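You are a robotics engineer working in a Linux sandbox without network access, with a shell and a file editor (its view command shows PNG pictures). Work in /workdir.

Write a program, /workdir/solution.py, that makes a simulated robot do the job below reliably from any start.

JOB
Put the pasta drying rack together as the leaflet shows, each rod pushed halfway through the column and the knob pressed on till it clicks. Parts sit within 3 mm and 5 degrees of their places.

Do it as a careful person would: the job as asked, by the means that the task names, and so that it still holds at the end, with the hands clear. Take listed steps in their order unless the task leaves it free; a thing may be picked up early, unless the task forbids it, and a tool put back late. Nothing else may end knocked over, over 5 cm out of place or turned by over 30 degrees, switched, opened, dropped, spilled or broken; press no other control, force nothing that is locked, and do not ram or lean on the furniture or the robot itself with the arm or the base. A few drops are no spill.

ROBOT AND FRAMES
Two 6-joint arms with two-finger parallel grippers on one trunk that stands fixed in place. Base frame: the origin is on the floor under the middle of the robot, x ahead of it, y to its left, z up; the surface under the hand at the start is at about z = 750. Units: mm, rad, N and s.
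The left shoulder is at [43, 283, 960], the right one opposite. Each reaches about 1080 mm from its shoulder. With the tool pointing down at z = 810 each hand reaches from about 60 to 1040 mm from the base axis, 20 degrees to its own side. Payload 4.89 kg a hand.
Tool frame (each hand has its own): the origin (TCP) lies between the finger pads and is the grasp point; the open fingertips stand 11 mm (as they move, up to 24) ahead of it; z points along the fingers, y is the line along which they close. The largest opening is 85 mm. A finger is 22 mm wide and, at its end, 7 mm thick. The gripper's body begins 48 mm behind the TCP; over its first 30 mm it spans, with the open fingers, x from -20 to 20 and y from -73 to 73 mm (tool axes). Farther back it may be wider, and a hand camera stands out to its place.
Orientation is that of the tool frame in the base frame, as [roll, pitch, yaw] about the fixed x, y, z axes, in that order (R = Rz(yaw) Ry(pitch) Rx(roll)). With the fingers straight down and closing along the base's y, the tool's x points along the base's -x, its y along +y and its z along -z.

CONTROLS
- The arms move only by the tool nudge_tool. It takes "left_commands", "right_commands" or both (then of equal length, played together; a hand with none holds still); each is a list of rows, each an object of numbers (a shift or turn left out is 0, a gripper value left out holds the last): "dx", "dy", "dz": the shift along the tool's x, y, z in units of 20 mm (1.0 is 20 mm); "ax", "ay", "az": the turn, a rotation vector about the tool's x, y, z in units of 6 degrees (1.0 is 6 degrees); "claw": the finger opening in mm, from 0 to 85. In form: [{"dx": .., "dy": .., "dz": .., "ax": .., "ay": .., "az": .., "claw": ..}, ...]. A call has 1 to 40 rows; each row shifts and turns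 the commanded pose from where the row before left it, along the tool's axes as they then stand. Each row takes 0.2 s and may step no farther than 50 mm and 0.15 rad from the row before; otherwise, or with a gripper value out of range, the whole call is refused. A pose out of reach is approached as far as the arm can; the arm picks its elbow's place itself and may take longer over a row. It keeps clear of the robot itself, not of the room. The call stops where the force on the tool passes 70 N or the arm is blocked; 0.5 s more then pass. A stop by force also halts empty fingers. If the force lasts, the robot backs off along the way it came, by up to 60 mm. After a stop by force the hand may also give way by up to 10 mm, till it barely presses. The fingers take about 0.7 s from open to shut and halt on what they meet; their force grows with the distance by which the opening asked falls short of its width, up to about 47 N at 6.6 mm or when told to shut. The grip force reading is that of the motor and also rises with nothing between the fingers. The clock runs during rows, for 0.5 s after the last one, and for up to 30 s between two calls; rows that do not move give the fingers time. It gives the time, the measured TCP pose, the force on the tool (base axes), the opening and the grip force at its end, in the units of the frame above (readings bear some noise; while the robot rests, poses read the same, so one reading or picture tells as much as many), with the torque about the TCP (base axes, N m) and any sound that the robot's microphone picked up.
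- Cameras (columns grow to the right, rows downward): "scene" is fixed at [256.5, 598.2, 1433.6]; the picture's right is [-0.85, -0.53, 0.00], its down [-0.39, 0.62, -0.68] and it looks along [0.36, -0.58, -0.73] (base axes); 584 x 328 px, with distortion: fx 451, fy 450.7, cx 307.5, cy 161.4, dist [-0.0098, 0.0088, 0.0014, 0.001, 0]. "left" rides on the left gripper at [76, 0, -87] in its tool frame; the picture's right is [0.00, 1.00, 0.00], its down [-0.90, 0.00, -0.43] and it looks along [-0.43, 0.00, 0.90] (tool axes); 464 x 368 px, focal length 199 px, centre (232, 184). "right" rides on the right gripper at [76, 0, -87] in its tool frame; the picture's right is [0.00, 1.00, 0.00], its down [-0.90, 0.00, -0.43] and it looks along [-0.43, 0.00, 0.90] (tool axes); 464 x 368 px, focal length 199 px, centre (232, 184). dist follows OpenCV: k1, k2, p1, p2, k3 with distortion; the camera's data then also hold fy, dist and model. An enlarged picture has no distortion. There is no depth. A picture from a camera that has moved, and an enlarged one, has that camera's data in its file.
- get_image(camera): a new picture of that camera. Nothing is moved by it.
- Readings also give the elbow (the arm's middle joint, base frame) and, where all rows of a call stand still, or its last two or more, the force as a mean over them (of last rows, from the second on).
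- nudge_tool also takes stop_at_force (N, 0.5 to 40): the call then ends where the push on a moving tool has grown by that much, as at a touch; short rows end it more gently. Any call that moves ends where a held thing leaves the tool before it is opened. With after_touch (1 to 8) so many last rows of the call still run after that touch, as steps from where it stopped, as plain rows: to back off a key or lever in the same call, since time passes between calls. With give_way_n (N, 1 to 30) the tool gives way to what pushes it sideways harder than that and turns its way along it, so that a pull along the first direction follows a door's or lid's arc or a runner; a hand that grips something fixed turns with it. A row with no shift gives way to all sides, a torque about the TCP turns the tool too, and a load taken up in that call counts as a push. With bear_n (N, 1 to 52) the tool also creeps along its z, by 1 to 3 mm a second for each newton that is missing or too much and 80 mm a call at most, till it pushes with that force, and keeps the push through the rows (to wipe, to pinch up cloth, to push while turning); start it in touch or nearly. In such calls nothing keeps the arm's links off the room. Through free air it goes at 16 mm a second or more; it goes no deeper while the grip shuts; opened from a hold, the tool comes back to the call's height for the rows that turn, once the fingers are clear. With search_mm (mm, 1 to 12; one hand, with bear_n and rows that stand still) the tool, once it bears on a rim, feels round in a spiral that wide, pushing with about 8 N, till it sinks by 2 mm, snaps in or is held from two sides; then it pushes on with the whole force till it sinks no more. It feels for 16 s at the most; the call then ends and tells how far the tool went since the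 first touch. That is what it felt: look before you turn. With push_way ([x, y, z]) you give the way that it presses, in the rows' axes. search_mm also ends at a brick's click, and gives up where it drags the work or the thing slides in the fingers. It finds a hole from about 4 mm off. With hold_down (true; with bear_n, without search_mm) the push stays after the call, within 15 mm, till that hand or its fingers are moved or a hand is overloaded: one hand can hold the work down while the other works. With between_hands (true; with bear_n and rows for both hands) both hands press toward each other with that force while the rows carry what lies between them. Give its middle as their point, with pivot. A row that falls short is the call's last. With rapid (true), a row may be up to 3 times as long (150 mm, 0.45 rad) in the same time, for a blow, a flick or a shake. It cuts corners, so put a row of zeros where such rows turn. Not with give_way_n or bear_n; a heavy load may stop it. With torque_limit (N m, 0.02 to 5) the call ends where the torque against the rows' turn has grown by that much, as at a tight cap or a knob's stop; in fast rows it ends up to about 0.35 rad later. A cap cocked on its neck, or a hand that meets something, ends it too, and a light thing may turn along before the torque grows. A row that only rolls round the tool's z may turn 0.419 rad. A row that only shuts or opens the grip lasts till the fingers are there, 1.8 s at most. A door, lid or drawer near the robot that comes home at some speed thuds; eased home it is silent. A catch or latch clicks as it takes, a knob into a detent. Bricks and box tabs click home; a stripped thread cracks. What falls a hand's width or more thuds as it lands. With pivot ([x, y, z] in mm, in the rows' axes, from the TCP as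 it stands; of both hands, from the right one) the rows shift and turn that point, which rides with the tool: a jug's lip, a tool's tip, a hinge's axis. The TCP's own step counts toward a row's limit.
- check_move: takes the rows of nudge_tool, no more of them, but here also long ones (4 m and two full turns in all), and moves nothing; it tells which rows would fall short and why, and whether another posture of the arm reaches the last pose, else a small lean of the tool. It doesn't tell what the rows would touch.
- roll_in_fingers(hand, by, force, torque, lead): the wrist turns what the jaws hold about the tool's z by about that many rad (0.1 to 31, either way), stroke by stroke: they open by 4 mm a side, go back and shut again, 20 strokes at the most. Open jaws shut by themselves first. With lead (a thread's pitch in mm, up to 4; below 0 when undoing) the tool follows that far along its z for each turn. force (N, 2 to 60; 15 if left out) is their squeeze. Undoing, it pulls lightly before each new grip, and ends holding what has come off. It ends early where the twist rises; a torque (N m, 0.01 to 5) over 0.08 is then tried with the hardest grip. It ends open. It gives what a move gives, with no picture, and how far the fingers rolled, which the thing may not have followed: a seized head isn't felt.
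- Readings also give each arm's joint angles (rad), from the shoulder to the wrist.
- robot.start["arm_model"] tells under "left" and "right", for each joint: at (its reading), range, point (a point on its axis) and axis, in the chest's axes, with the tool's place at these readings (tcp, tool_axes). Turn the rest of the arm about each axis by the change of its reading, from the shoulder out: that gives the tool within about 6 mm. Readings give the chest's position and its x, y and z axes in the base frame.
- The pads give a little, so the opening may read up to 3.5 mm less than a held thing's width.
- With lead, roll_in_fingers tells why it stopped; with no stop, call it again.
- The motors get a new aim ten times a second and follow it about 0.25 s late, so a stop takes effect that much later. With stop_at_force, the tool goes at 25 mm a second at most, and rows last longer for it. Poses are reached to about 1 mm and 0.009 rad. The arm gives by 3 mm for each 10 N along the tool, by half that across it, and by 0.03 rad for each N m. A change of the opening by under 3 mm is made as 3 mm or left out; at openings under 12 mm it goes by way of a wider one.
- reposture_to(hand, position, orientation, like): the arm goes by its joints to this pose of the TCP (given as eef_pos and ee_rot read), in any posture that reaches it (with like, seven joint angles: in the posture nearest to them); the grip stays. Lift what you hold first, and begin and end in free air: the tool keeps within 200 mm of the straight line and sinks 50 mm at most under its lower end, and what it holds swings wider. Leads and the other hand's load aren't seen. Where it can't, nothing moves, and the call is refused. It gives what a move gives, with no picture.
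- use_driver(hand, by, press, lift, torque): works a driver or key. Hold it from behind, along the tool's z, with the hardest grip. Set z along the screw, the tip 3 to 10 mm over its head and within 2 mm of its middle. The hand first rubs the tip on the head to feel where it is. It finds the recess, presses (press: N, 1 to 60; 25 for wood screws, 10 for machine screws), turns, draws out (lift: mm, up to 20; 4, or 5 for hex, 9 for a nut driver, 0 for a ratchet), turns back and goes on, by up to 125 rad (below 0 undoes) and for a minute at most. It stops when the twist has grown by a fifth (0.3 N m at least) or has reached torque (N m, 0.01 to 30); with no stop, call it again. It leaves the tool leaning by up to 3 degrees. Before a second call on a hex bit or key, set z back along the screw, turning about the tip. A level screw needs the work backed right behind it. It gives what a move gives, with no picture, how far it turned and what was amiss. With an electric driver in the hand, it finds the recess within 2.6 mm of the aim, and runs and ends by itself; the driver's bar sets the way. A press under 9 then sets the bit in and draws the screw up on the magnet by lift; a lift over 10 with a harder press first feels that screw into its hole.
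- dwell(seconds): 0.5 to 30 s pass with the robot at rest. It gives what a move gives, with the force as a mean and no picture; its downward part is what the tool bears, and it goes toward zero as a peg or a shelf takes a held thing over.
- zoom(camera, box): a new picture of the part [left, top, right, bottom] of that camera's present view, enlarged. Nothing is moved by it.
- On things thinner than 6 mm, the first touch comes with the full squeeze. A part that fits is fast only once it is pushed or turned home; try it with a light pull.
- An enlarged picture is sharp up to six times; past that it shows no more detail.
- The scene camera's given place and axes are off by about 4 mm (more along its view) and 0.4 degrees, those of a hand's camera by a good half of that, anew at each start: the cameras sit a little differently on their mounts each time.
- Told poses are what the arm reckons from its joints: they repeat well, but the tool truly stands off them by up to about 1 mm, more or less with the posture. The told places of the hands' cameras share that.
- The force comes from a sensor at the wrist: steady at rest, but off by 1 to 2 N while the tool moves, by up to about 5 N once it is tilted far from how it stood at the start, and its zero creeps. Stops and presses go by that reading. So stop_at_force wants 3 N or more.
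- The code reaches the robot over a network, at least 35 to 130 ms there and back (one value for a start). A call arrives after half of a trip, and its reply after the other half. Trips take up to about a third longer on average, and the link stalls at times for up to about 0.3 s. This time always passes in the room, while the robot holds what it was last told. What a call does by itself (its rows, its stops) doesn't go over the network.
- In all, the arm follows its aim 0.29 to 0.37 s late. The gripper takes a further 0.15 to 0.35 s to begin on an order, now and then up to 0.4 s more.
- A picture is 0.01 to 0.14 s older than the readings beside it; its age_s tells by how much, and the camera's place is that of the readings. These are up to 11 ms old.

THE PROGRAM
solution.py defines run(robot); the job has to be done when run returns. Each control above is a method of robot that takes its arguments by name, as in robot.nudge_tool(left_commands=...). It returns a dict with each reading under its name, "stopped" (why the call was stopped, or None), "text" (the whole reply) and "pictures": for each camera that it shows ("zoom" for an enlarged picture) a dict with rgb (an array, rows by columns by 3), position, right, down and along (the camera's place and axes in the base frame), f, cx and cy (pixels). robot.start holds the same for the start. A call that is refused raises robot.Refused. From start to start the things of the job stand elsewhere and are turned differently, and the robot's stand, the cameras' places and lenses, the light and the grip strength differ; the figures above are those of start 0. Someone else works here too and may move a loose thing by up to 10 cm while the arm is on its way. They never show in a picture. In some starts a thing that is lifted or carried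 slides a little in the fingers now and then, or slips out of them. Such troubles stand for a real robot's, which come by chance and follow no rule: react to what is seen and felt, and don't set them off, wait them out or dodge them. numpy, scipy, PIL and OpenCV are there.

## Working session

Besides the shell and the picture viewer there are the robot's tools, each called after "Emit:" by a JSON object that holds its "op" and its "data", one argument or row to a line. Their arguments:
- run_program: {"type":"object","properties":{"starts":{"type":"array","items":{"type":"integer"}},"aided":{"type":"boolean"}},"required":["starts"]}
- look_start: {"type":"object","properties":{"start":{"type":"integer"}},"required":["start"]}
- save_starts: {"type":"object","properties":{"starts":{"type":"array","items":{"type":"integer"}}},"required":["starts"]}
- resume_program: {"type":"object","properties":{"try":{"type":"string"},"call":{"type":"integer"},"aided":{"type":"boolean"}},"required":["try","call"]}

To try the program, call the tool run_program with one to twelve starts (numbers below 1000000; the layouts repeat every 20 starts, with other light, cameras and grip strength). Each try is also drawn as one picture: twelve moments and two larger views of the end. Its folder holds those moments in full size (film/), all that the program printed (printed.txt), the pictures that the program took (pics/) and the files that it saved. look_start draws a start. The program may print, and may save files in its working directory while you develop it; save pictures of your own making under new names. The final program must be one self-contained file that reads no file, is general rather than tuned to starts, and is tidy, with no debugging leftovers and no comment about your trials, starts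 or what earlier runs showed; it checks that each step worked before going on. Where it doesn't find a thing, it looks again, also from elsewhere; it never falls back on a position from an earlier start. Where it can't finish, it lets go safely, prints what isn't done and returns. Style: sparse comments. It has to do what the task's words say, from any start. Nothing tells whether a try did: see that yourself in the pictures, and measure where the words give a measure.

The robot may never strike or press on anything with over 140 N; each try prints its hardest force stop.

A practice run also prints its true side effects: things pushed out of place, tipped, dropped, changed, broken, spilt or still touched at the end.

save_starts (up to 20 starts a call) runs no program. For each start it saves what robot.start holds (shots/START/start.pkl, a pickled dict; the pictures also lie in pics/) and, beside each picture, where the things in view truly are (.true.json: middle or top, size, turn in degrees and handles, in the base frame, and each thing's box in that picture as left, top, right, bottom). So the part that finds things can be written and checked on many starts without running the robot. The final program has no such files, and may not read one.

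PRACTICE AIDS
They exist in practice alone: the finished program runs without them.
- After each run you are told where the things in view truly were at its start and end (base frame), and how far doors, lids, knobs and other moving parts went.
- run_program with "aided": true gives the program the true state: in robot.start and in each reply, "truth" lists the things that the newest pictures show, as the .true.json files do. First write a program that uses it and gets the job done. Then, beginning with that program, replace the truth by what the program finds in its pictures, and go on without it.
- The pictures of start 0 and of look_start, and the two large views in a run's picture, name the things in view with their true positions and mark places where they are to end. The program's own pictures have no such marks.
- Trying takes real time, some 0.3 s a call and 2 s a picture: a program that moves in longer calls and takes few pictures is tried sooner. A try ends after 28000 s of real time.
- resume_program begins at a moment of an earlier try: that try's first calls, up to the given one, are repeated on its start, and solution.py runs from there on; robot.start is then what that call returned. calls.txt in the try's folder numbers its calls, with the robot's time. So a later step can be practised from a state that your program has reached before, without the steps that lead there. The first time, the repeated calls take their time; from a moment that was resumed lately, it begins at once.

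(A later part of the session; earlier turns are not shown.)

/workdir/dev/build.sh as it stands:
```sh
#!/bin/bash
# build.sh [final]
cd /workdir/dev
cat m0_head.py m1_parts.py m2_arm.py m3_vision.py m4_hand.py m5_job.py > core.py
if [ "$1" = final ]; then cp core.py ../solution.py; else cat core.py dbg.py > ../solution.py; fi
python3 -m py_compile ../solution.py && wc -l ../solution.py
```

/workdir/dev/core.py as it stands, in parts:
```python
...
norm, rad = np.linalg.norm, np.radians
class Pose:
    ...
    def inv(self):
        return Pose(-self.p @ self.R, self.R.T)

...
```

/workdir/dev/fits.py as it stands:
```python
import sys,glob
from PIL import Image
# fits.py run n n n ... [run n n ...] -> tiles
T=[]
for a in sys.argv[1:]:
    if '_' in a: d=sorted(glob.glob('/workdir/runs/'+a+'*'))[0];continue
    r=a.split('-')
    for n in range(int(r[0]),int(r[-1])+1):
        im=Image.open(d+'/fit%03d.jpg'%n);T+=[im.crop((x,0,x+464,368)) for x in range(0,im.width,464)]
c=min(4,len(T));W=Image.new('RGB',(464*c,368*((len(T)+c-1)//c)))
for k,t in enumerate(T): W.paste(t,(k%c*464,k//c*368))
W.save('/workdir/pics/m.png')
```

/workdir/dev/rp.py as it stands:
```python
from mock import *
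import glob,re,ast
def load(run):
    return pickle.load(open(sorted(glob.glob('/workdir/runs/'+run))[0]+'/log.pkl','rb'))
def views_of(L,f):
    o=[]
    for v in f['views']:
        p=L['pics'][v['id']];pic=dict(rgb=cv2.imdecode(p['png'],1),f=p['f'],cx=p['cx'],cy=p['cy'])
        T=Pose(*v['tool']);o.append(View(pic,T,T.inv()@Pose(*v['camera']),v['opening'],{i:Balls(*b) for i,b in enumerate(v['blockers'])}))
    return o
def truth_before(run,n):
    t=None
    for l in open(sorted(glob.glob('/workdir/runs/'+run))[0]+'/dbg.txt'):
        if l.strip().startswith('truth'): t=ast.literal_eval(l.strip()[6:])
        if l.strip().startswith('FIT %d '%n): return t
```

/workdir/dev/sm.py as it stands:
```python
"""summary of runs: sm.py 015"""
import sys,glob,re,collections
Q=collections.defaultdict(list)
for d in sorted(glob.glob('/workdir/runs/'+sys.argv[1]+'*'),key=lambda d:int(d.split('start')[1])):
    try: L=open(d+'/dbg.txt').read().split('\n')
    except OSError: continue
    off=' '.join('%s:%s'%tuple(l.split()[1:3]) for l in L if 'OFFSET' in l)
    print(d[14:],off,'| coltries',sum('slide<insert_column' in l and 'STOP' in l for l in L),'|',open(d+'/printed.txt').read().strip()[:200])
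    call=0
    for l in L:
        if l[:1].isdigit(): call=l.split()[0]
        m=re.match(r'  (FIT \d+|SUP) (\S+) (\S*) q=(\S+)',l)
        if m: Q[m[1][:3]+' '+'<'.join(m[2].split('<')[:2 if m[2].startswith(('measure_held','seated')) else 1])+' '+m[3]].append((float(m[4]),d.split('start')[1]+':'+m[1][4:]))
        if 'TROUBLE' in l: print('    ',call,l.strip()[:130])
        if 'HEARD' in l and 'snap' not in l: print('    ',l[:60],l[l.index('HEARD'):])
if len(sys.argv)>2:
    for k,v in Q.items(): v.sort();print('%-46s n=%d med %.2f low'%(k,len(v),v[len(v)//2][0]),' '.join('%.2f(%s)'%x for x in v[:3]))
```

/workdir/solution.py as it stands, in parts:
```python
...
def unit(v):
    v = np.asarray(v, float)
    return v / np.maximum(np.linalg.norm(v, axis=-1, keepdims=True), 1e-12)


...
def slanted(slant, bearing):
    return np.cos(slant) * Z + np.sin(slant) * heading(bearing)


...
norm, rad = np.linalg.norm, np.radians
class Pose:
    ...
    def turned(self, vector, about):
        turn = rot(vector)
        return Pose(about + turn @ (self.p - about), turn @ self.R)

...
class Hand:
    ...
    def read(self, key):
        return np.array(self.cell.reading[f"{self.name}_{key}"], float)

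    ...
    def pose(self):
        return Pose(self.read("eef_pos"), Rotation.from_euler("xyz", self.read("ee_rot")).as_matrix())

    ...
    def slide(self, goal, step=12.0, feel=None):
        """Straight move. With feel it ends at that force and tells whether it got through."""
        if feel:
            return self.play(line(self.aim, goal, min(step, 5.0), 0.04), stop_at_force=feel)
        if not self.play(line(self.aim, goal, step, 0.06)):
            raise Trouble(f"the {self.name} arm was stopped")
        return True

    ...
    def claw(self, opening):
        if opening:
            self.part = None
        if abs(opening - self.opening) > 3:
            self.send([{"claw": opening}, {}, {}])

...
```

Emit:
{"op": "run_program", "data": {
  "starts": [77,78,80,82,83,45],
  "aided": true
}}

```text
start 77: the program ran to its end; ended at 905 s after 390 calls; force stops 0; side effects: none; picture: runs/024_start77/film.png
truly, at the start (base frame, mm): pasta rack foot middle [566.0, -33.0, 762.0], turned -103.0 degrees; rack column middle [548.0, 258.0, 783.0], turned -81.0 degrees; drying rod middle [571.0, -232.0, 775.0], turned -6.0 degrees; drying rod middle [567.0, -271.0, 775.0], turned -6.0 degrees; drying rod middle [563.0, -311.0, 775.0], turned -6.0 degrees; drying rod middle [559.0, -351.0, 775.0], turned -6.0 degrees; drying rod middle [555.0, -391.0, 775.0], turned -6.0 degrees; drying rod middle [551.0, -431.0, 775.0], turned -6.0 degrees; rack knob middle [600.0, 324.0, 774.0], turned -45.0 degrees; column board middle [546.0, 275.0, 762.0], turned -81.0 degrees; rod board middle [561.0, -332.0, 763.0], turned -96.0 degrees; pasta rack leaflet middle [877.0, 46.0, 883.0], turned -90.0 degrees
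truly, at the end (base frame, mm): pasta rack foot middle [574.0, -26.0, 762.0], turned -104.0 degrees; rack column middle [574.0, -26.0, 898.0], turned -105.0 degrees; drying rod middle [574.0, -26.0, 913.0], turned 0.0 degrees; drying rod middle [574.0, -25.0, 933.0], turned 30.0 degrees; drying rod middle [574.0, -26.0, 953.0], turned 60.0 degrees; drying rod middle [573.0, -26.0, 973.0], turned 90.0 degrees; drying rod middle [574.0, -26.0, 993.0], turned 120.0 degrees; drying rod middle [573.0, -25.0, 1014.0], turned 150.0 degrees; rack knob middle [574.0, -26.0, 1051.0], turned -104.0 degrees; rod board middle [561.0, -331.0, 763.0], turned -96.0 degrees; column board middle [545.0, 275.0, 762.0], turned -81.0 degrees

start 78: the program ran to its end; ended at 799 s after 341 calls; force stops 0; side effects: none; picture: runs/024_start78/film.png
truly, at the start (base frame, mm): pasta rack foot middle [770.0, 118.0, 762.0], turned -72.0 degrees; rack column middle [706.0, 334.0, 783.0], turned -84.0 degrees; drying rod middle [719.0, -52.0, 775.0], turned -1.0 degrees; drying rod middle [718.0, -92.0, 775.0], turned -1.0 degrees; drying rod middle [717.0, -132.0, 775.0], turned -1.0 degrees; drying rod middle [717.0, -172.0, 775.0], turned -1.0 degrees; drying rod middle [716.0, -212.0, 775.0], turned -1.0 degrees; drying rod middle [715.0, -252.0, 775.0], turned -1.0 degrees; rack knob middle [715.0, 426.0, 774.0], turned -92.0 degrees; column board middle [705.0, 351.0, 762.0], turned -84.0 degrees; rod board middle [717.0, -152.0, 763.0], turned -91.0 degrees; pasta rack leaflet middle [1001.0, 162.0, 883.0], turned -90.0 degrees
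truly, at the end (base frame, mm): pasta rack foot middle [774.0, 123.0, 762.0], turned -72.0 degrees; rack column middle [774.0, 123.0, 898.0], turned -72.0 degrees; drying rod middle [772.0, 122.0, 913.0], turned 33.0 degrees; drying rod middle [773.0, 122.0, 933.0], turned 62.0 degrees; drying rod middle [774.0, 123.0, 953.0], turned 92.0 degrees; drying rod middle [774.0, 123.0, 973.0], turned 124.0 degrees; drying rod middle [774.0, 123.0, 993.0], turned -28.0 degrees; drying rod middle [774.0, 123.0, 1013.0], turned 2.0 degrees; rack knob middle [774.0, 123.0, 1051.0], turned -115.0 degrees; column board middle [705.0, 351.0, 762.0], turned -84.0 degrees

start 80: the program ran to its end; ended at 1157 s after 601 calls; force stops 0; side effects: none; picture: runs/024_start80/film.png
truly, at the start (base frame, mm): pasta rack foot middle [634.0, 82.0, 762.0], turned -14.0 degrees; rack column middle [599.0, 315.0, 783.0], turned -86.0 degrees; drying rod middle [576.0, -80.0, 775.0], turned 1.0 degrees; drying rod middle [576.0, -120.0, 775.0], turned 1.0 degrees; drying rod middle [576.0, -160.0, 775.0], turned 1.0 degrees; drying rod middle [577.0, -200.0, 775.0], turned 1.0 degrees; drying rod middle [577.0, -240.0, 775.0], turned 1.0 degrees; drying rod middle [578.0, -280.0, 775.0], turned 1.0 degrees; rack knob middle [490.0, 251.0, 774.0], turned 173.0 degrees; column board middle [599.0, 332.0, 762.0], turned -86.0 degrees; rod board middle [577.0, -181.0, 763.0], turned -89.0 degrees; pasta rack leaflet middle [901.0, -40.0, 883.0], turned -87.0 degrees
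truly, at the end (base frame, mm): pasta rack foot middle [646.0, 90.0, 762.0], turned -13.0 degrees; rack column middle [646.0, 90.0, 898.0], turned 169.0 degrees; drying rod middle [647.0, 90.0, 913.0], turned 93.0 degrees; drying rod middle [646.0, 91.0, 933.0], turned 124.0 degrees; drying rod middle [646.0, 91.0, 953.0], turned -24.0 degrees; drying rod middle [647.0, 90.0, 993.0], turned 34.0 degrees; drying rod middle [647.0, 91.0, 1013.0], turned 63.0 degrees; drying rod middle [647.0, 91.0, 973.0], turned 4.0 degrees; rack knob middle [646.0, 90.0, 1051.0], turned -177.0 degrees; column board middle [599.0, 332.0, 762.0], turned -86.0 degrees

start 82: the program ran to its end; ended at 1101 s after 483 calls; force stops 0; side effects: none; picture: runs/024_start82/film.png
truly, at the start (base frame, mm): pasta rack foot middle [698.0, -68.0, 762.0], turned 58.0 degrees; rack column middle [635.0, 165.0, 783.0], turned -102.0 degrees; drying rod middle [623.0, -313.0, 775.0], turned 2.0 degrees; drying rod middle [624.0, -353.0, 775.0], turned 2.0 degrees; drying rod middle [625.0, -393.0, 775.0], turned 2.0 degrees; drying rod middle [626.0, -433.0, 775.0], turned 2.0 degrees; drying rod middle [628.0, -473.0, 775.0], turned 2.0 degrees; drying rod middle [629.0, -513.0, 775.0], turned 2.0 degrees; rack knob middle [504.0, 252.0, 774.0], turned 62.0 degrees; rod board middle [626.0, -414.0, 763.0], turned -88.0 degrees; column board middle [639.0, 181.0, 762.0], turned -102.0 degrees
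truly, at the end (base frame, mm): pasta rack foot middle [710.0, -56.0, 762.0], turned 58.0 degrees; rack column middle [709.0, -57.0, 898.0], turned -121.0 degrees; drying rod middle [707.0, -56.0, 913.0], turned -16.0 degrees; drying rod middle [710.0, -56.0, 933.0], turned 15.0 degrees; drying rod middle [710.0, -56.0, 953.0], turned 44.0 degrees; drying rod middle [709.0, -57.0, 973.0], turned 73.0 degrees; drying rod middle [709.0, -56.0, 993.0], turned 103.0 degrees; drying rod middle [710.0, -57.0, 1013.0], turned 133.0 degrees; rack knob middle [709.0, -57.0, 1051.0], turned 17.0 degrees; rod board middle [626.0, -413.0, 763.0], turned -88.0 degrees

start 83: the program ran to its end; ended at 849 s after 354 calls; force stops 0; side effects: none; picture: runs/024_start83/film.png
truly, at the start (base frame, mm): pasta rack foot middle [469.0, 187.0, 762.0], turned 79.0 degrees; rack column middle [526.0, 380.0, 783.0], turned -96.0 degrees; drying rod middle [576.0, -94.0, 775.0], turned -13.0 degrees; drying rod middle [568.0, -133.0, 775.0], turned -13.0 degrees; drying rod middle [559.0, -172.0, 775.0], turned -13.0 degrees; drying rod middle [550.0, -211.0, 775.0], turned -13.0 degrees; drying rod middle [542.0, -250.0, 775.0], turned -13.0 degrees; drying rod middle [533.0, -289.0, 775.0], turned -13.0 degrees; rack knob middle [419.0, 450.0, 774.0], turned 35.0 degrees; rod board middle [555.0, -192.0, 763.0], turned -103.0 degrees; column board middle [529.0, 397.0, 762.0], turned -96.0 degrees; pasta rack leaflet middle [871.0, 101.0, 883.0], turned -91.0 degrees
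truly, at the end (base frame, mm): pasta rack foot middle [476.0, 191.0, 762.0], turned 80.0 degrees; rack column middle [476.0, 192.0, 898.0], turned -100.0 degrees; drying rod middle [476.0, 192.0, 913.0], turned 4.0 degrees; drying rod middle [476.0, 192.0, 933.0], turned 34.0 degrees; drying rod middle [476.0, 191.0, 953.0], turned 66.0 degrees; drying rod middle [476.0, 190.0, 973.0], turned 96.0 degrees; drying rod middle [476.0, 192.0, 993.0], turned 125.0 degrees; drying rod middle [476.0, 191.0, 1013.0], turned 155.0 degrees; rack knob middle [476.0, 192.0, 1051.0], turned 44.0 degrees; column board middle [529.0, 398.0, 762.0], turned -96.0 degrees; rod board middle [555.0, -191.0, 763.0], turned -102.0 degrees

start 45: the program ran to its end; ended at 879 s after 386 calls; force stops 0; side effects: none; picture: runs/024_start45/film.png
truly, at the start (base frame, mm): pasta rack foot middle [647.0, -9.0, 762.0], turned -26.0 degrees; rack column middle [728.0, 262.0, 783.0], turned -92.0 degrees; drying rod middle [715.0, -210.0, 775.0], turned 2.0 degrees; drying rod middle [716.0, -250.0, 775.0], turned 2.0 degrees; drying rod middle [718.0, -290.0, 775.0], turned 2.0 degrees; drying rod middle [720.0, -330.0, 775.0], turned 2.0 degrees; drying rod middle [722.0, -370.0, 775.0], turned 2.0 degrees; drying rod middle [723.0, -410.0, 775.0], turned 2.0 degrees; rack knob middle [645.0, 323.0, 774.0], turned -117.0 degrees; rod board middle [719.0, -310.0, 763.0], turned -88.0 degrees; column board middle [729.0, 279.0, 762.0], turned -92.0 degrees
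truly, at the end (base frame, mm): pasta rack foot middle [654.0, -1.0, 762.0], turned -28.0 degrees; rack column middle [654.0, -2.0, 898.0], turned 152.0 degrees; drying rod middle [653.0, -5.0, 913.0], turned 77.0 degrees; drying rod middle [655.0, -4.0, 933.0], turned 107.0 degrees; drying rod middle [655.0, -3.0, 953.0], turned 137.0 degrees; drying rod middle [654.0, -2.0, 973.0], turned -12.0 degrees; drying rod middle [654.0, -2.0, 993.0], turned 18.0 degrees; drying rod middle [654.0, -2.0, 1013.0], turned 46.0 degrees; rack knob middle [654.0, -2.0, 1051.0], turned -56.0 degrees; rod board middle [719.0, -310.0, 763.0], turned -88.0 degrees
```

```bash
cd /workdir/dev; python3 sm.py 024 2>&1 | cut -c1-330; grep -E 'push_rod|bring<insert_rod|release<insert_rod|slide<insert_rod' /workdir/runs/024_start45/dbg.txt | sed -e 's/stopped in row \([0-9]*\).*/r\1/' -e 's/  */ /g' | cut -c1-140 | head -24
```

```text
024_start45 1:44.0 1:1.4 2:33.4 2:1.2 3:1.4 4:-44.8 4:-0.8 5:-50.1 5:-34.8 5:-31.8 5:-13.3 5:-0.6 6:-30.8 6:-27.0 6:-7.1 6:-0.6 | coltries 1 | 
     272 TROUBLE ('the hole is not where it should be',) insert_rod<thread_rod<attempt
     332 TROUBLE ('the middle of rod 6 cannot be made out',) rod_offset<inspect<centre_rod
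     354 TROUBLE ('the fingers missed the knob',) take<mount_knob<fit_knob
024_start77 1:-45.7 1:-0.3 2:-53.1 2:-43.6 2:-32.6 2:-19.2 2:0.6 3:-59.3 3:-27.8 3:-9.6 3:-0.7 4:-20.9 4:-8.0 4:0.1 5:-32.1 5:-12.9 5:-0.5 6:1.4 | coltries 1 | 
     353 TROUBLE ('the middle of rod 6 cannot be made out',) rod_offset<inspect<centre_rod
024_start78 1:-47.6 1:-1.5 2:-52.7 2:-1.0 3:-48.1 3:0.2 4:-3.2 4:-0.3 5:38.8 5:-0.1 6:50.6 6:29.5 6:0.7 | coltries 1 | 
024_start80 1:20.8 1:0.4 2:-0.7 3:-26.7 3:-0.7 4:-46.7 4:-13.2 4:0.5 5:-53.3 5:-48.9 5:-39.0 5:-19.8 5:-14.3 5:-0.2 6:-51.5 6:-26.2 6:-8.2 6:-0.0 | coltries 16 | 
     231 TROUBLE ('the rod has slipped out of the fingers',) check_grip<travel<insert_rod
     471 TROUBLE ('the middle of rod 5 cannot be made out',) rod_offset<inspect<centre_rod
     476 TROUBLE ('the middle of rod 5 cannot be made out',) rod_offset<inspect<centre_rod
024_start82 1:-46.9 1:-1.1 2:-46.4 2:-13.3 2:0.2 3:-47.4 3:-1.8 3:0.2 4:-36.2 4:-35.2 4:-19.3 4:-17.4 4:-0.1 5:-30.7 5:0.8 6:-1.4 6:-1.2 | coltries 0 | 
     249 TROUBLE ('the middle of rod 4 cannot be made out',) rod_offset<inspect<centre_rod
     254 TROUBLE ('the middle of rod 4 cannot be made out',) rod_offset<inspect<centre_rod
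     363 t=820 L travel<mount_knob<fit_knob n=31 [755.3, 142.3, 1 HEARD thud
     363 TROUBLE ('the knob has slipped out of the fingers',) check_grip<travel<mount_knob
     378 t=854 L travel<set_down<rest_knob n=35 [706.0, 262.4, 89 HEARD thud
     378 TROUBLE ('the knob has slipped out of the fingers',) check_grip<travel<set_down
     411 t=928 L travel<mount_knob<fit_knob n=27 [744.0, 132.1, 1 HEARD thud
     411 TROUBLE ('the knob has slipped out of the fingers',) check_grip<travel<mount_knob
024_start83 1:-27.5 1:-1.2 2:-57.9 2:-2.4 2:0.4 3:-45.7 3:-0.6 4:-1.5 5:-9.7 5:-0.2 6:3.2 6:-0.4 1:-1.7 1:-0.5 | coltries 1 | 
59 t=132 R slide<insert_rod<thread_rod n=5 [605.6, -182.9, 924.2] F [-0.9, -1.9, 0.5] w 9.5 
60 t=134 R slide<bring<insert_rod n=3 [606.8, -183.2, 922.8] F [-1.1, -1.4, 1.2] w 9.5 
61 t=137 R slide<advance<push_rod n=12 [617.5, -136.5, 923.9] F [-0.8, -1.9, 0.9] w 9.5 
62 t=140 R slide<advance<push_rod n=15 [632.2, -74.0, 923.9] F [-0.9, -1.4, 0.3] w 9.5 
63 t=142 R claw<push_rod<insert_rod n=3 [632.2, -74.0, 923.9] F [-0.8, -1.5, 0.5] w 28.0 
64 t=146 R slide<push_rod<insert_rod n=15 [618.2, -133.4, 923.5] F [-0.6, -1.2, 0.6] w 28.0 
65 t=147 R claw<push_rod<insert_rod n=3 [618.2, -133.3, 923.5] F [-0.9, -0.7, 0.5] w 9.5 
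66 t=149 R slide<advance<push_rod n=15 [622.0, -115.9, 923.5] F [1.5, 2.6, 0.8] w 9.5 STOP r6
67 t=151 R claw<release<insert_rod n=3 [622.2, -116.9, 923.3] F [-0.6, -1.4, 1.0] w 28.5 
68 t=153 R slide<release<insert_rod n=7 [615.2, -146.2, 975.2] F [-0.9, -1.4, 0.7] w 28.5 
97 t=220 R slide<insert_rod<thread_rod n=5 [699.0, -177.9, 944.2] F [-1.1, -1.9, 0.7] w 9.5 
98 t=223 R slide<advance<push_rod n=12 [684.9, -131.6, 944.3] F [-0.8, -1.2, 0.7] w 9.5 
99 t=227 R slide<advance<push_rod n=15 [666.1, -69.6, 944.1] F [-1.0, -1.4, 0.8] w 9.5 
100 t=228 R claw<push_rod<insert_rod n=3 [666.1, -69.6, 944.2] F [-1.3, -1.7, 1.0] w 28.0 
101 t=232 R slide<push_rod<insert_rod n=15 [684.6, -129.9, 944.0] F [-1.2, -0.7, 1.1] w 28.0 
102 t=234 R claw<push_rod<insert_rod n=3 [684.6, -129.8, 944.0] F [-1.0, -0.8, 1.1] w 9.5 
103 t=236 R slide<advance<push_rod n=14 [676.7, -102.8, 945.3] F [-1.3, -0.2, 1.4] w 9.5 STOP r8
104 t=238 R claw<release<insert_rod n=3 [676.9, -103.3, 944.2] F [-1.1, -1.3, 0.8] w 28.5 
105 t=241 R slide<release<insert_rod n=8 [685.1, -132.2, 996.2] F [-1.8, -0.3, 0.8] w 28.5 
136 t=310 R slide<insert_rod<thread_rod n=5 [775.7, -133.0, 963.0] F [-0.9, -1.3, 1.4] w 9.5 
137 t=311 R slide<bring<insert_rod n=3 [776.7, -132.7, 965.1] F [-1.2, -1.7, 1.0] w 9.5 
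138 t=314 R slide<advance<push_rod n=12 [742.1, -99.9, 964.6] F [-1.0, -1.4, 1.3] w 9.5 
139 t=318 R slide<advance<push_rod n=16 [694.2, -53.9, 965.0] F [-1.1, -1.2, 0.5] w 9.5 
140 t=320 R claw<push_rod<insert_rod n=3 [694.1, -54.0, 965.0] F [-0.6, -1.5, 1.5] w 28.0 
```

```bash
cd /workdir/dev; f() { sed -e 's/stopped in row \([0-9]*\).*/r\1/' -e 's/  */ /g' -e 's/Fo \[[^]]*\]//' | cut -c1-150; }; grep -B3 -A1 'FIT 10 ' /workdir/runs/024_start80/dbg.txt | f; grep -E 'insert_column<stand.*(STOP|foot)|find_held<measure_held<insert_column.*q=0.[5-9]|seated<inspect<stand|study_foot|take<fetch<insert_col|calibrate' /workdir/runs/024_start80/dbg.txt | f | head -40; grep -B1 'seated<inspect<stand' /workdir/runs/024_start80/dbg.txt | f;  python3 fits.py 024_start80 10 18
```

```text
24 t=57 R travel<peer<insert_column n=20 [523.2, -11.8, 1016.4] F [-0.5, 0.9, -1.8] w 85.3 
 truth [('foot', 634, 82, 762, -14, 0), ('lumn', 635, 84, 953, 166, 0), ('knob', 490, 251, 774, 173, 0)]
 truth [('foot', 634, 82, 762, -14, 0), ('lumn', 635, 84, 953, 166, 0), ('knob', 490, 251, 774, 173, 0)]
 FIT 10 find_held<measure_held<insert_column column q=0.65 d [ 0.6 -0. 0.5 -0.5 -0.1 -0.3] at [635.1 82.2 828.1] z [-0.006, 0.01, 1.0]
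 FIT 11 find_held<measure_held<insert_column column q=0.16 d [ 0.6 -0.1 -0.7 -0.2 0.9 -0.3] at [632.8 55.3 831.7] z [0.027, 0.465, 0.885]
 FIT 1 calibrate<survey<attempt gripper q=0.91 d [ 0.2 -0.7 0.7 -0. 0.1 -0.1] at [ 76.1 0.2 -85.6] z [-0.431, 0.001, 0.903]
 FIT 2 calibrate<survey<attempt gripper q=0.90 d [-1.8 1. 3.4 -0.1 0.1 0. ] at [ 73.5 -1.8 -84. ] z [-0.431, 0.001, 0.902]
 FIT 3 study_foot<locate<find_rack foot q=1.00 d [-3.3 -1.7 0. 0. -0. 0.3] at [633.9 82.5 774. ] z [0.0, -0.0, 1.0]
 FIT 8 take<fetch<insert_column column q=0.92 d [0.4 0.1 0. 0. 0.1 0. ] at [474.9 306.3 782.9] z [0.998, 0.07, -0.002]
 FIT 9 take<fetch<insert_column column q=0.91 d [-0. 0.1 0.1 0. -0. 0. ] at [475. 306.3 782.8] z [0.998, 0.07, -0.002]
 FIT 10 find_held<measure_held<insert_column column q=0.65 d [ 0.6 -0. 0.5 -0.5 -0.1 -0.3] at [635.1 82.2 828.1] z [-0.006, 0.01, 1.0]
 FIT 13 find_held<measure_held<insert_column column q=0.69 d [ 0.6 -0.1 0.3 -1. 0.6 -0.3] at [635. 82.3 828.1] z [-0.003, 0.012, 1.0]
 FIT 14 find_held<measure_held<insert_column column q=0.66 d [ 0.7 -0.1 0.4 -0.7 0.3 -0.3] at [635.1 82.2 828.1] z [-0.005, 0.01, 1.0]
 FIT 15 find_held<measure_held<insert_column column q=0.55 d [ 1.1 0.3 -0.6 -0.3 -1.3 -0.4] at [635.1 82.3 828. ] z [-0.009, 0.007, 1.0]
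 FIT 18 insert_column<stand_column<attempt foot q=0.88 d [-0.9 -2. 0. 0. 0. 0. ] at [635.2 84.2 774. ] z [-0.0, 0.0, 1.0]
29 t=64 L slide<insert_column<stand_column n=18 [635.2, 87.9, 887.3] F [-1.6, -1.8, -0.1] w 33.1 STOP r8
33 t=70 L slide<insert_column<stand_column n=18 [634.9, 88.1, 887.0] F [-1.5, -2.0, 0.4] w 33.1 STOP r8
38 t=78 L slide<insert_column<stand_column n=18 [635.5, 87.7, 886.9] F [-2.5, -2.3, 0.6] w 33.1 STOP r9
43 t=85 L slide<insert_column<stand_column n=18 [637.8, 87.6, 887.2] F [-1.9, -2.2, 0.5] w 33.1 STOP r8
47 t=92 L slide<insert_column<stand_column n=18 [638.0, 87.7, 887.1] F [-1.4, -2.5, 0.7] w 33.1 STOP r8
51 t=98 L slide<insert_column<stand_column n=18 [638.2, 87.9, 887.1] F [-2.5, -2.5, 0.0] w 33.1 STOP r8
56 t=106 L slide<insert_column<stand_column n=18 [635.7, 90.9, 887.0] F [-1.9, -1.8, 0.4] w 33.1 STOP r8
61 t=113 L slide<insert_column<stand_column n=18 [635.9, 89.8, 886.9] F [-1.7, -1.6, 0.0] w 33.1 STOP r8
65 t=120 L slide<insert_column<stand_column n=18 [636.8, 90.5, 887.2] F [-1.9, -1.9, 0.2] w 33.1 STOP r8
70 t=127 L slide<insert_column<stand_column n=18 [633.8, 90.6, 887.2] F [-1.9, -2.0, 0.4] w 33.1 STOP r8
75 t=134 L slide<insert_column<stand_column n=18 [633.3, 90.2, 886.9] F [-2.0, -1.7, 0.5] w 33.1 STOP r8
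80 t=142 L slide<insert_column<stand_column n=18 [633.2, 90.3, 887.1] F [-2.5, -2.4, 0.3] w 33.1 STOP r8
84 t=149 L slide<insert_column<stand_column n=18 [632.9, 87.6, 886.8] F [-1.6, -2.2, 0.6] w 33.1 STOP r8
89 t=156 L slide<insert_column<stand_column n=18 [631.8, 87.4, 886.7] F [-1.5, -1.8, 0.0] w 33.1 STOP r9
93 t=163 L slide<insert_column<stand_column n=18 [633.0, 87.4, 886.8] F [-1.4, -2.0, -0.1] w 33.1 STOP r9
97 t=171 L slide<insert_column<stand_column n=18 [633.8, 85.4, 867.1] F [-1.9, -1.4, 0.5] w 33.1 STOP r17
 FIT 19 seated<inspect<stand_column column q=0.82 d [ 0.9 -1. 0.8 -0.5 0.3 0.6] at [634. 84.5 774.8] z [-0.008, -0.007, 1.0]
 FIT 160 study_foot<locate<find_rack foot q=0.65 d [ 6.1 0.2 0. -0. 0. -1.6] at [647.1 90.7 774. ] z [-0.0, -0.0, 1.0]
 truth [('foot', 634, 83, 762, -14, 0), ('lumn', 633, 82, 898, 166, 0), ('knob', 490, 251, 774, 173, 0)]
 FIT 19 seated<inspect<stand_column column q=0.82 d [ 0.9 -1. 0.8 -0.5 0.3 0.6] at [634. 84.5 774.8] z [-0.008, -0.007, 1.0]
```

View /workdir/pics/m.png

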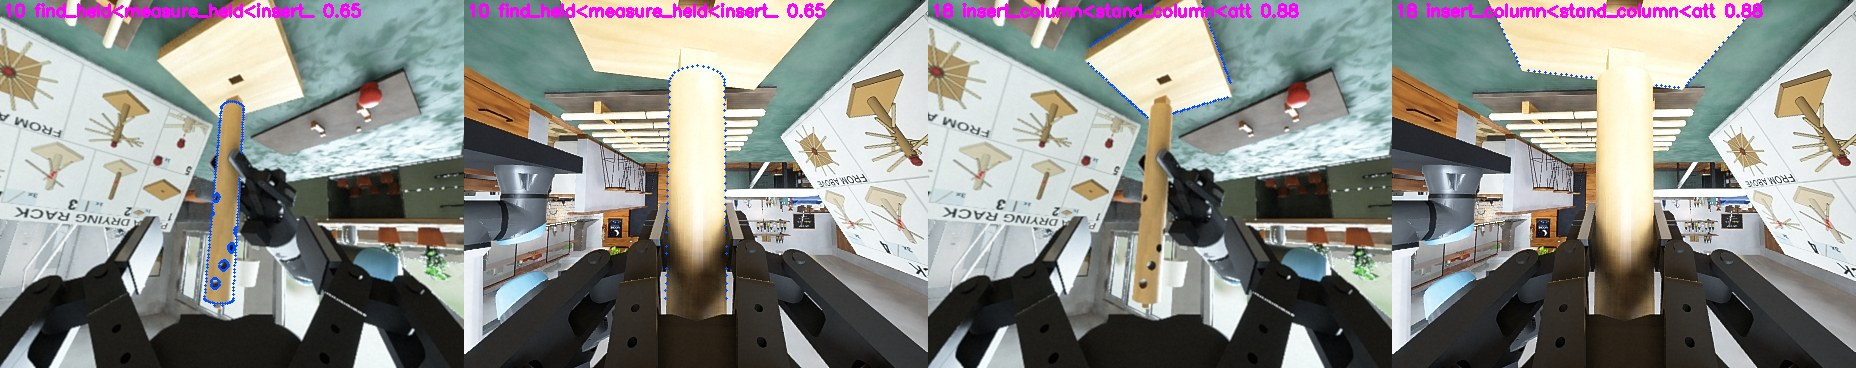

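```bash
cd /workdir/dev; cat > h11.py <<'EOF'
from rp import *
for d in sorted(glob.glob('/workdir/runs/'+sys.argv[1]+'_*')):
    r=d.split('/')[-1];L=load(r);F=L['fits']
    for i,f in enumerate(F):
        if f['where'].startswith('insert_rod<') :
            a,b,c,e=F[i-5],F[i-4],F[i-2],F[i-1]
            P0,P1,P2=Pose(*a['guess']),Pose(*b['got']),Pose(*e['got'])
            t=truth_before(r,f['n']);s=''
            if t:
                rods=[np.array(x[1:4]) for x in t if x[0]==' rod']
                if rods: s='truth %s'%P1.inv()(min(rods,key=lambda p:norm(p-P1.p))).round(1)
            print(r[4:],a['n'],'tail %.2f close %.2f | %.2f %.2f | col %.2f'%(a['q'],b['q'],c['q'],e['q'],f['q']),'moved',P0.inv()(P1.p).round(1),'pitch %.1f'%np.degrees((P0.inv()@P1).z[0]),s)
EOF
python3 h11.py 024
```

```text
start45 25 tail 0.89 close 1.00 | 0.89 1.00 | col 0.76 moved [ 0.4 -0.1 -0.1] pitch -0.2 truth [-0.2  0.5  0.5]
start45 39 tail 0.75 close 0.96 | 0.75 0.96 | col 0.82 moved [ 0.6 -0.1 -0.3] pitch -0.1 truth [ 0.4 -0.3  0.6]
start45 53 tail 0.75 close 1.00 | 0.75 1.00 | col 0.90 moved [ 0.3 -0.1 -0.3] pitch -0.2 truth [ 0.6 -0.4  0.5]
start45 64 tail 0.88 close 1.00 | 0.89 1.00 | col 0.76 moved [ 0.9  0.  -0.5] pitch 0.8 truth [-0.1 -0.2  0.8]
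start45 78 tail 0.58 close 1.00 | 0.58 1.00 | col 0.90 moved [ 1.   0.  -0.3] pitch 0.5 truth [ 0.  -0.  -0.6]
start45 101 tail 0.92 close 0.94 | 0.92 0.94 | col 0.12 moved [ 0.8 -0.1 -0.6] pitch 0.0 truth [-0.1 -0.6  0.4]
start45 108 tail 0.92 close 1.00 | 0.92 1.00 | col 0.70 moved [ 0.5 -0.  -0.4] pitch -0.1 truth [ 0.1 -0.2  1.3]
start77 25 tail 0.42 close 1.00 | 0.42 1.00 | col 0.79 moved [ 1.4 -0.1 -1.1] pitch 0.6 truth [-0.2  0.4 -1.1]
start77 39 tail 0.50 close 0.88 | 0.42 0.88 | col 0.67 moved [ 1.3  0.1 -0.5] pitch 0.8 truth [-0.4 -0.5 -1.3]
start77 62 tail 0.75 close 1.00 | 0.75 1.00 | col 0.76 moved [ 1.1 -0.1  0.2] pitch 0.7 truth [ 0.1 -0.7 -0.5]
start77 82 tail 0.50 close 1.00 | 0.50 1.00 | col 0.76 moved [ 0.1 -0.1  0.7] pitch -0.1 truth [-0.1 -1.1  0.9]
start77 100 tail 0.58 close 1.00 | 0.58 1.00 | col 0.71 moved [ 1.  -0.  -0.7] pitch 0.5 truth [0.1 0.  1.7]
start77 117 tail 0.42 close 1.00 | 0.42 1.00 | col 0.78 moved [ 0.4 -0.  -0.8] pitch -0.1 truth [-0.6 -0.3  3. ]
start78 25 tail 0.58 close 1.00 | 0.58 1.00 | col 0.93 moved [ 1.3  0.3 -1.6] pitch 0.5 truth [ 0.3 -0.4  1.6]
start78 40 tail 0.42 close 1.00 | 0.42 1.00 | col 0.88 moved [0.9 0.1 0.6] pitch 0.1 truth [0.1 0.2 0.3]
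start78 55 tail 0.50 close 0.59 | 0.50 0.59 | col 0.67 moved [ 2.2 -0.   0.4] pitch 1.0 truth [-0.2  0.1 -0.7]
start78 69 tail 0.33 close 0.92 | 0.25 0.92 | col 0.79 moved [ 1.1  0.1 -0.7] pitch 0.5 truth [ 0.5 -0.3  0.1]
start78 84 tail 0.42 close 0.88 | 0.35 0.88 | col 0.98 moved [ 0.9  0.2 -1. ] pitch 0.3 truth [ 0.  -0.3  0.8]
start78 100 tail 0.33 close 1.00 | 0.33 1.00 | col 0.85 moved [ 0.8  0.2 -0.9] pitch 0.1 truth [-0.  -0.1  2.1]
start80 25 tail 0.50 close 1.00 | 0.50 1.00 | col 0.86 moved [ 2.1  0.  -0.9] pitch 0.5 truth [ 0.2  0.6 -2.1]
start80 39 tail 0.75 close 1.00 | 0.75 1.00 | col 0.90 moved [ 0.3 -0.1 -0.1] pitch -0.0 truth [-0.4 -0.5  1.4]
start80 50 tail 0.50 close 0.71 | 0.50 0.71 | col 0.98 moved [0.1 0.  0.6] pitch -0.1 truth [-0.1  0.7  2.5]
start80 115 tail 0.33 close 0.94 | 0.42 0.94 | col 1.00 moved [1.4 0.2 0.3] pitch 1.7 truth [-0.4  0.5  1.8]
start80 132 tail 0.25 close 1.00 | 0.25 1.00 | col 0.93 moved [-1.5  0.2  0.7] pitch -0.7 truth [ 0.2  0.4 -2.4]
start80 170 tail 0.90 close 1.00 | 0.90 1.00 | col 0.82 moved [ 2.1  0.1 -1. ] pitch 0.9 truth [ 0.1  0.5 -0.5]
start82 25 tail 0.83 close 1.00 | 0.83 1.00 | col 0.98 moved [ 0.8  0.1 -0.7] pitch 0.3 truth [0.2 0.  0.6]
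start82 39 tail 0.75 close 1.00 | 0.75 1.00 | col 0.98 moved [ 0.3  0.1 -0. ] pitch -0.0 truth [0.4 0.  1.1]
start82 56 tail 0.75 close 1.00 | 0.75 1.00 | col 0.81 moved [0. 0. 0.] pitch -0.2 truth [0.2 0.  0.7]
start82 73 tail 0.67 close 1.00 | 0.67 1.00 | col 0.73 moved [ 0.5 -0.   0.6] pitch 0.2 truth [-0.1 -0.2  0.2]
start82 106 tail 0.89 close 1.00 | 0.89 1.00 | col 0.58 moved [ 0.8  0.1 -0.4] pitch 0.9 truth [ 0.2 -0.2  0.7]
start82 120 tail 0.75 close 0.94 | 0.75 0.94 | col 0.77 moved [ 0.2 -0.1 -2.1] pitch -0.3 truth [0.2 0.8 1.5]
start83 25 tail 0.42 close 1.00 | 0.42 1.00 | col 0.83 moved [ 1.2 -0.  -0.3] pitch -0.0 truth [0.2 0.2 0.7]
start83 39 tail 0.58 close 1.00 | 0.58 1.00 | col 0.89 moved [ 1.4  0.  -0. ] pitch 0.1 truth [ 0.1  0.4 -0. ]
start83 57 tail 0.58 close 0.82 | 0.58 0.82 | col 0.71 moved [ 2.6  0.  -0.1] pitch 1.6 truth [-0.1 -0.2 -0.7]
start83 71 tail 0.92 close 1.00 | 0.92 1.00 | col 0.74 moved [ 1.3 -0.1 -0.8] pitch 0.4 truth [ 0.1 -0.1  0.1]
start83 82 tail 0.58 close 0.98 | 0.58 0.98 | col 0.76 moved [ 1.3 -0.2 -0.8] pitch 0.2 truth [ 0.8 -0.7  1.4]
start83 97 tail 0.33 close 1.00 | 0.33 1.00 | col 0.67 moved [ 0.1 -0.1 -1. ] pitch -0.4 truth [ 0.4 -0.5  3.7]
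```

```bash
cd /workdir/dev; cat > tW.py <<'EOF'


def run(robot):
    np.set_printoptions(suppress=True, precision=1)
    class C: pass
    cell = C(); cell.robot = robot; cell.reading = robot.start; cell.sounds = ''
    hand = Hand.__new__(Hand); hand.cell = cell; hand.name = 'right'; hand.aim = hand.pose; hand.part = None
    class O:
        def settle(s): pass
    hand.other = O()
    way = hand.pose.R @ slanted(rad(60), np.pi); way = unit(way * [1, 1, 0])
    hole = hand.pose(14 * Z) + 60 * way
    hand.claw(28); home = hand.aim + -60 * way; hand.slide(home)
    for lift in (0.8, 1.2, 0.5, 1.6, 2.0, 0.3, 2.5, 0.15):
        hand.claw(0)
        hand.slide(hand.aim.turned(rad(lift) * np.cross(Z, way), hole))
        a = hand.aim; p = hand.pose.p; f = hand.read('ft_force')
        ok = hand.slide(a + 60 * way, feel=6)
        print(lift, 'rise', round(p[2] - home.p[2], 1), 'push', ok, round((hand.pose.p - p) @ way, 1), hand.read('ft_force') - f, end=' ')
        ok = hand.slide(a, feel=10); print('back', ok)
        hand.claw(28); hand.slide(home)
EOF
./build.sh final; cat tW.py >> ../solution.py; grep -E 'slide<advance.*n=1[56]' /workdir/runs/024_start77/dbg.txt | cut -c1-100 | head; sed -n 60,64p /workdir/runs/024_start45/calls.txt | cut -c1-100
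```

```text
1879 ../solution.py
63 t=147 R slide<advance<push_rod n=16 [501.5, -35.3, 925.9] F [0.1, 1.3, 0.9] w 9.6   
101 t=234 R slide<advance<push_rod n=16 [512.7, -65.9, 945.3] F [0.7, 0.3, 0.7] w 9.6   
175 t=406 R slide<advance<push_rod n=16 [536.1, -91.8, 965.7] F [1.5, 0.5, 0.1] w 9.6   
179 t=415 R slide<advance<push_rod n=15 [508.0, -141.0, 966.6] F [2.1, 0.7, -0.1] w 9.6  STOP stoppe
237 t=549 R slide<advance<push_rod n=15 [571.9, -99.0, 986.0] F [-0.6, -1.3, -1.6] w 9.6   
293 t=679 R slide<advance<push_rod n=16 [606.2, -84.7, 1004.6] F [1.3, 0.6, -0.1] w 9.6   
297 t=690 R slide<advance<push_rod n=15 [621.8, -113.0, 1005.9] F [0.8, 1.8, -0.1] w 9.6  STOP stopp
344 t=795 R slide<advance<push_rod n=16 [628.3, -58.6, 1025.0] F [1.5, -0.3, -1.8] w 9.6   
60 133.5 s nudge_tool
61 136.6 s nudge_tool
62 140.3 s nudge_tool
63 142.0 s nudge_tool
64 145.7 s nudge_tool
```

Emit:
{"op": "resume_program", "data": {
  "try": "024_start45",
  "call": 62
}}

```text
start 45: the program ran to its end; ended at 235 s after 50 calls; force stops 0; side effects: drier column is still touched; picture: runs/025_start45/film.png
truly, at the start (base frame, mm): pasta rack foot middle [647.0, -9.0, 762.0], turned -26.0 degrees; rack column middle [728.0, 262.0, 783.0], turned -92.0 degrees; drying rod middle [715.0, -210.0, 775.0], turned 2.0 degrees; drying rod middle [716.0, -250.0, 775.0], turned 2.0 degrees; drying rod middle [718.0, -290.0, 775.0], turned 2.0 degrees; drying rod middle [720.0, -330.0, 775.0], turned 2.0 degrees; drying rod middle [722.0, -370.0, 775.0], turned 2.0 degrees; drying rod middle [723.0, -410.0, 775.0], turned 2.0 degrees; rack knob middle [645.0, 323.0, 774.0], turned -117.0 degrees; rod board middle [719.0, -310.0, 763.0], turned -88.0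 degrees; column board middle [729.0, 279.0, 762.0], turned -92.0 degrees
truly, at the end (base frame, mm): pasta rack foot middle [648.0, -8.0, 762.0], turned -27.0 degrees; rack column middle [647.0, -8.0, 899.0], turned 152.0 degrees; drying rod middle [633.0, -70.0, 912.0], turned 77.0 degrees; drying rod middle [716.0, -250.0, 775.0], turned 2.0 degrees; drying rod middle [718.0, -290.0, 775.0], turned 2.0 degrees; drying rod middle [720.0, -330.0, 775.0], turned 2.0 degrees; drying rod middle [722.0, -370.0, 775.0], turned 2.0 degrees; drying rod middle [723.0, -410.0, 775.0], turned 2.0 degrees; rack knob middle [645.0, 323.0, 774.0], turned -117.0 degrees; rod board middle [719.0, -310.0, 763.0], turned -88.0 degrees; pasta rack leaflet middle [1014.0, -48.0, 883.0], turned -93.0 degrees; column board middle [729.0, 279.0, 762.0], turned -92.0 degrees
0.8 rise 1.8 push False 38.6 [0.1 0.5 0.6] back True
1.2 rise 3.1 push True 60.0 [-0.2 -0.7 -0.2] back True
0.5 rise 1.0 push False 1.4 [-0.3 -1.1 -0.2] back True
1.6 rise 4.4 push True 61.1 [ 0.4 -0.3  0.8] back True
2.0 rise 5.2 push True 60.0 [0.1 0.  0.3] back True
0.3 rise 0.8 push False 6.4 [-0.1  0.5 -0.3] back True
2.5 rise 5.9 push True 60.1 [ 0.6 -0.6  0.2] back True
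0.15 rise 0.7 push False 2.7 [-0.7  0.2 -0.2] back True
```

```bash
cd /workdir/dev; sed -i 's/for lift in (.*):/for lift in (1.7, 1.3, 2.1, 1.0, 2.5, 3.0, 0.7, 3.5):/' tW.py; ./build.sh final; cat tW.py >> ../solution.py
```

```text
1879 ../solution.py
```

Emit:
{"op": "resume_program", "data": {
  "try": "024_start77",
  "call": 101
}}

```text
start 77: the program ran to its end; ended at 350 s after 50 calls; force stops 0; side effects: drier column is still touched; picture: runs/026_start77/film.png
truly, at the start (base frame, mm): pasta rack foot middle [566.0, -33.0, 762.0], turned -103.0 degrees; rack column middle [548.0, 258.0, 783.0], turned -81.0 degrees; drying rod middle [571.0, -232.0, 775.0], turned -6.0 degrees; drying rod middle [567.0, -271.0, 775.0], turned -6.0 degrees; drying rod middle [563.0, -311.0, 775.0], turned -6.0 degrees; drying rod middle [559.0, -351.0, 775.0], turned -6.0 degrees; drying rod middle [555.0, -391.0, 775.0], turned -6.0 degrees; drying rod middle [551.0, -431.0, 775.0], turned -6.0 degrees; rack knob middle [600.0, 324.0, 774.0], turned -45.0 degrees; column board middle [546.0, 275.0, 762.0], turned -81.0 degrees; rod board middle [561.0, -332.0, 763.0], turned -96.0 degrees; pasta rack leaflet middle [877.0, 46.0, 883.0], turned -90.0 degrees
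truly, at the end (base frame, mm): pasta rack foot middle [566.0, -34.0, 762.0], turned -104.0 degrees; rack column middle [566.0, -33.0, 899.0], turned -105.0 degrees; drying rod middle [566.0, -33.0, 914.0], turned 0.0 degrees; drying rod middle [513.0, -64.0, 932.0], turned 31.0 degrees; drying rod middle [563.0, -311.0, 775.0], turned -6.0 degrees; drying rod middle [559.0, -351.0, 775.0], turned -6.0 degrees; drying rod middle [555.0, -391.0, 775.0], turned -6.0 degrees; drying rod middle [551.0, -431.0, 775.0], turned -6.0 degrees; rack knob middle [600.0, 325.0, 774.0], turned -46.0 degrees; rod board middle [561.0, -332.0, 763.0], turned -96.0 degrees; pasta rack leaflet middle [877.0, 46.0, 883.0], turned -90.0 degrees; column board middle [545.0, 275.0, 762.0], turned -81.0 degrees
1.7 rise 4.8 push True 59.9 [-1.  -0.1  1.2] back True
1.3 rise 3.5 push False 47.3 [0.3 0.6 0.8] back True
2.1 rise 4.7 push True 59.9 [-0.2  0.1  0.4] back True
1.0 rise 2.5 push False 58.1 [0.2 0.1 1.1] back True
2.5 rise 6.4 push True 60.1 [-0.1 -0.3  0.4] back True
3.0 rise 7.7 push True 60.0 [-1.  -0.2 -0.3] back True
0.7 rise 2.6 push False 50.5 [0.3 0.6 0.2] back True
3.5 rise 8.9 push True 60.3 [-2.  -0.5 -2.2] back True
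```

Emit:
{"op": "resume_program", "data": {
  "try": "024_start77",
  "call": 293
}}

```text
start 77: the program ran to its end; ended at 794 s after 50 calls; force stops 0; side effects: drier column is still touched; picture: runs/027_start77/film.png
truly, at the start (base frame, mm): pasta rack foot middle [566.0, -33.0, 762.0], turned -103.0 degrees; rack column middle [548.0, 258.0, 783.0], turned -81.0 degrees; drying rod middle [571.0, -232.0, 775.0], turned -6.0 degrees; drying rod middle [567.0, -271.0, 775.0], turned -6.0 degrees; drying rod middle [563.0, -311.0, 775.0], turned -6.0 degrees; drying rod middle [559.0, -351.0, 775.0], turned -6.0 degrees; drying rod middle [555.0, -391.0, 775.0], turned -6.0 degrees; drying rod middle [551.0, -431.0, 775.0], turned -6.0 degrees; rack knob middle [600.0, 324.0, 774.0], turned -45.0 degrees; column board middle [546.0, 275.0, 762.0], turned -81.0 degrees; rod board middle [561.0, -332.0, 763.0], turned -96.0 degrees; pasta rack leaflet middle [877.0, 46.0, 883.0], turned -90.0 degrees
truly, at the end (base frame, mm): pasta rack foot middle [574.0, -26.0, 762.0], turned -104.0 degrees; rack column middle [573.0, -26.0, 899.0], turned -105.0 degrees; drying rod middle [573.0, -26.0, 914.0], turned 0.0 degrees; drying rod middle [573.0, -25.0, 934.0], turned 30.0 degrees; drying rod middle [573.0, -27.0, 954.0], turned 60.0 degrees; drying rod middle [573.0, -28.0, 974.0], turned 91.0 degrees; drying rod middle [603.0, -78.0, 992.0], turned 120.0 degrees; drying rod middle [551.0, -429.0, 775.0], turned -6.0 degrees; rack knob middle [600.0, 325.0, 774.0], turned -46.0 degrees; rod board middle [561.0, -330.0, 763.0], turned -96.0 degrees; pasta rack leaflet middle [877.0, 46.0, 883.0], turned -90.0 degrees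; column board middle [545.0, 275.0, 762.0], turned -81.0 degrees
1.7 rise 3.0 push True 59.8 [ 0.1 -2.6  0. ] back True
1.3 rise 2.9 push True 59.9 [-1.2 -2.8 -0.6] back True
2.1 rise 4.3 push True 59.0 [-0.8 -2.6 -0.7] back True
1.0 rise 2.0 push False 51.9 [ 0.1  0.5 -0.3] back True
2.5 rise 5.2 push True 60.0 [ 1.8 -0.6 -2.2] back True
3.0 rise 6.7 push True 61.1 [ 1.2 -1.7 -2.2] back True
0.7 rise 1.3 push True 60.6 [ 1.2 -3.7  1.9] back True
3.5 rise 7.8 push False 38.1 [0.2 0.7 0.6] back True
```

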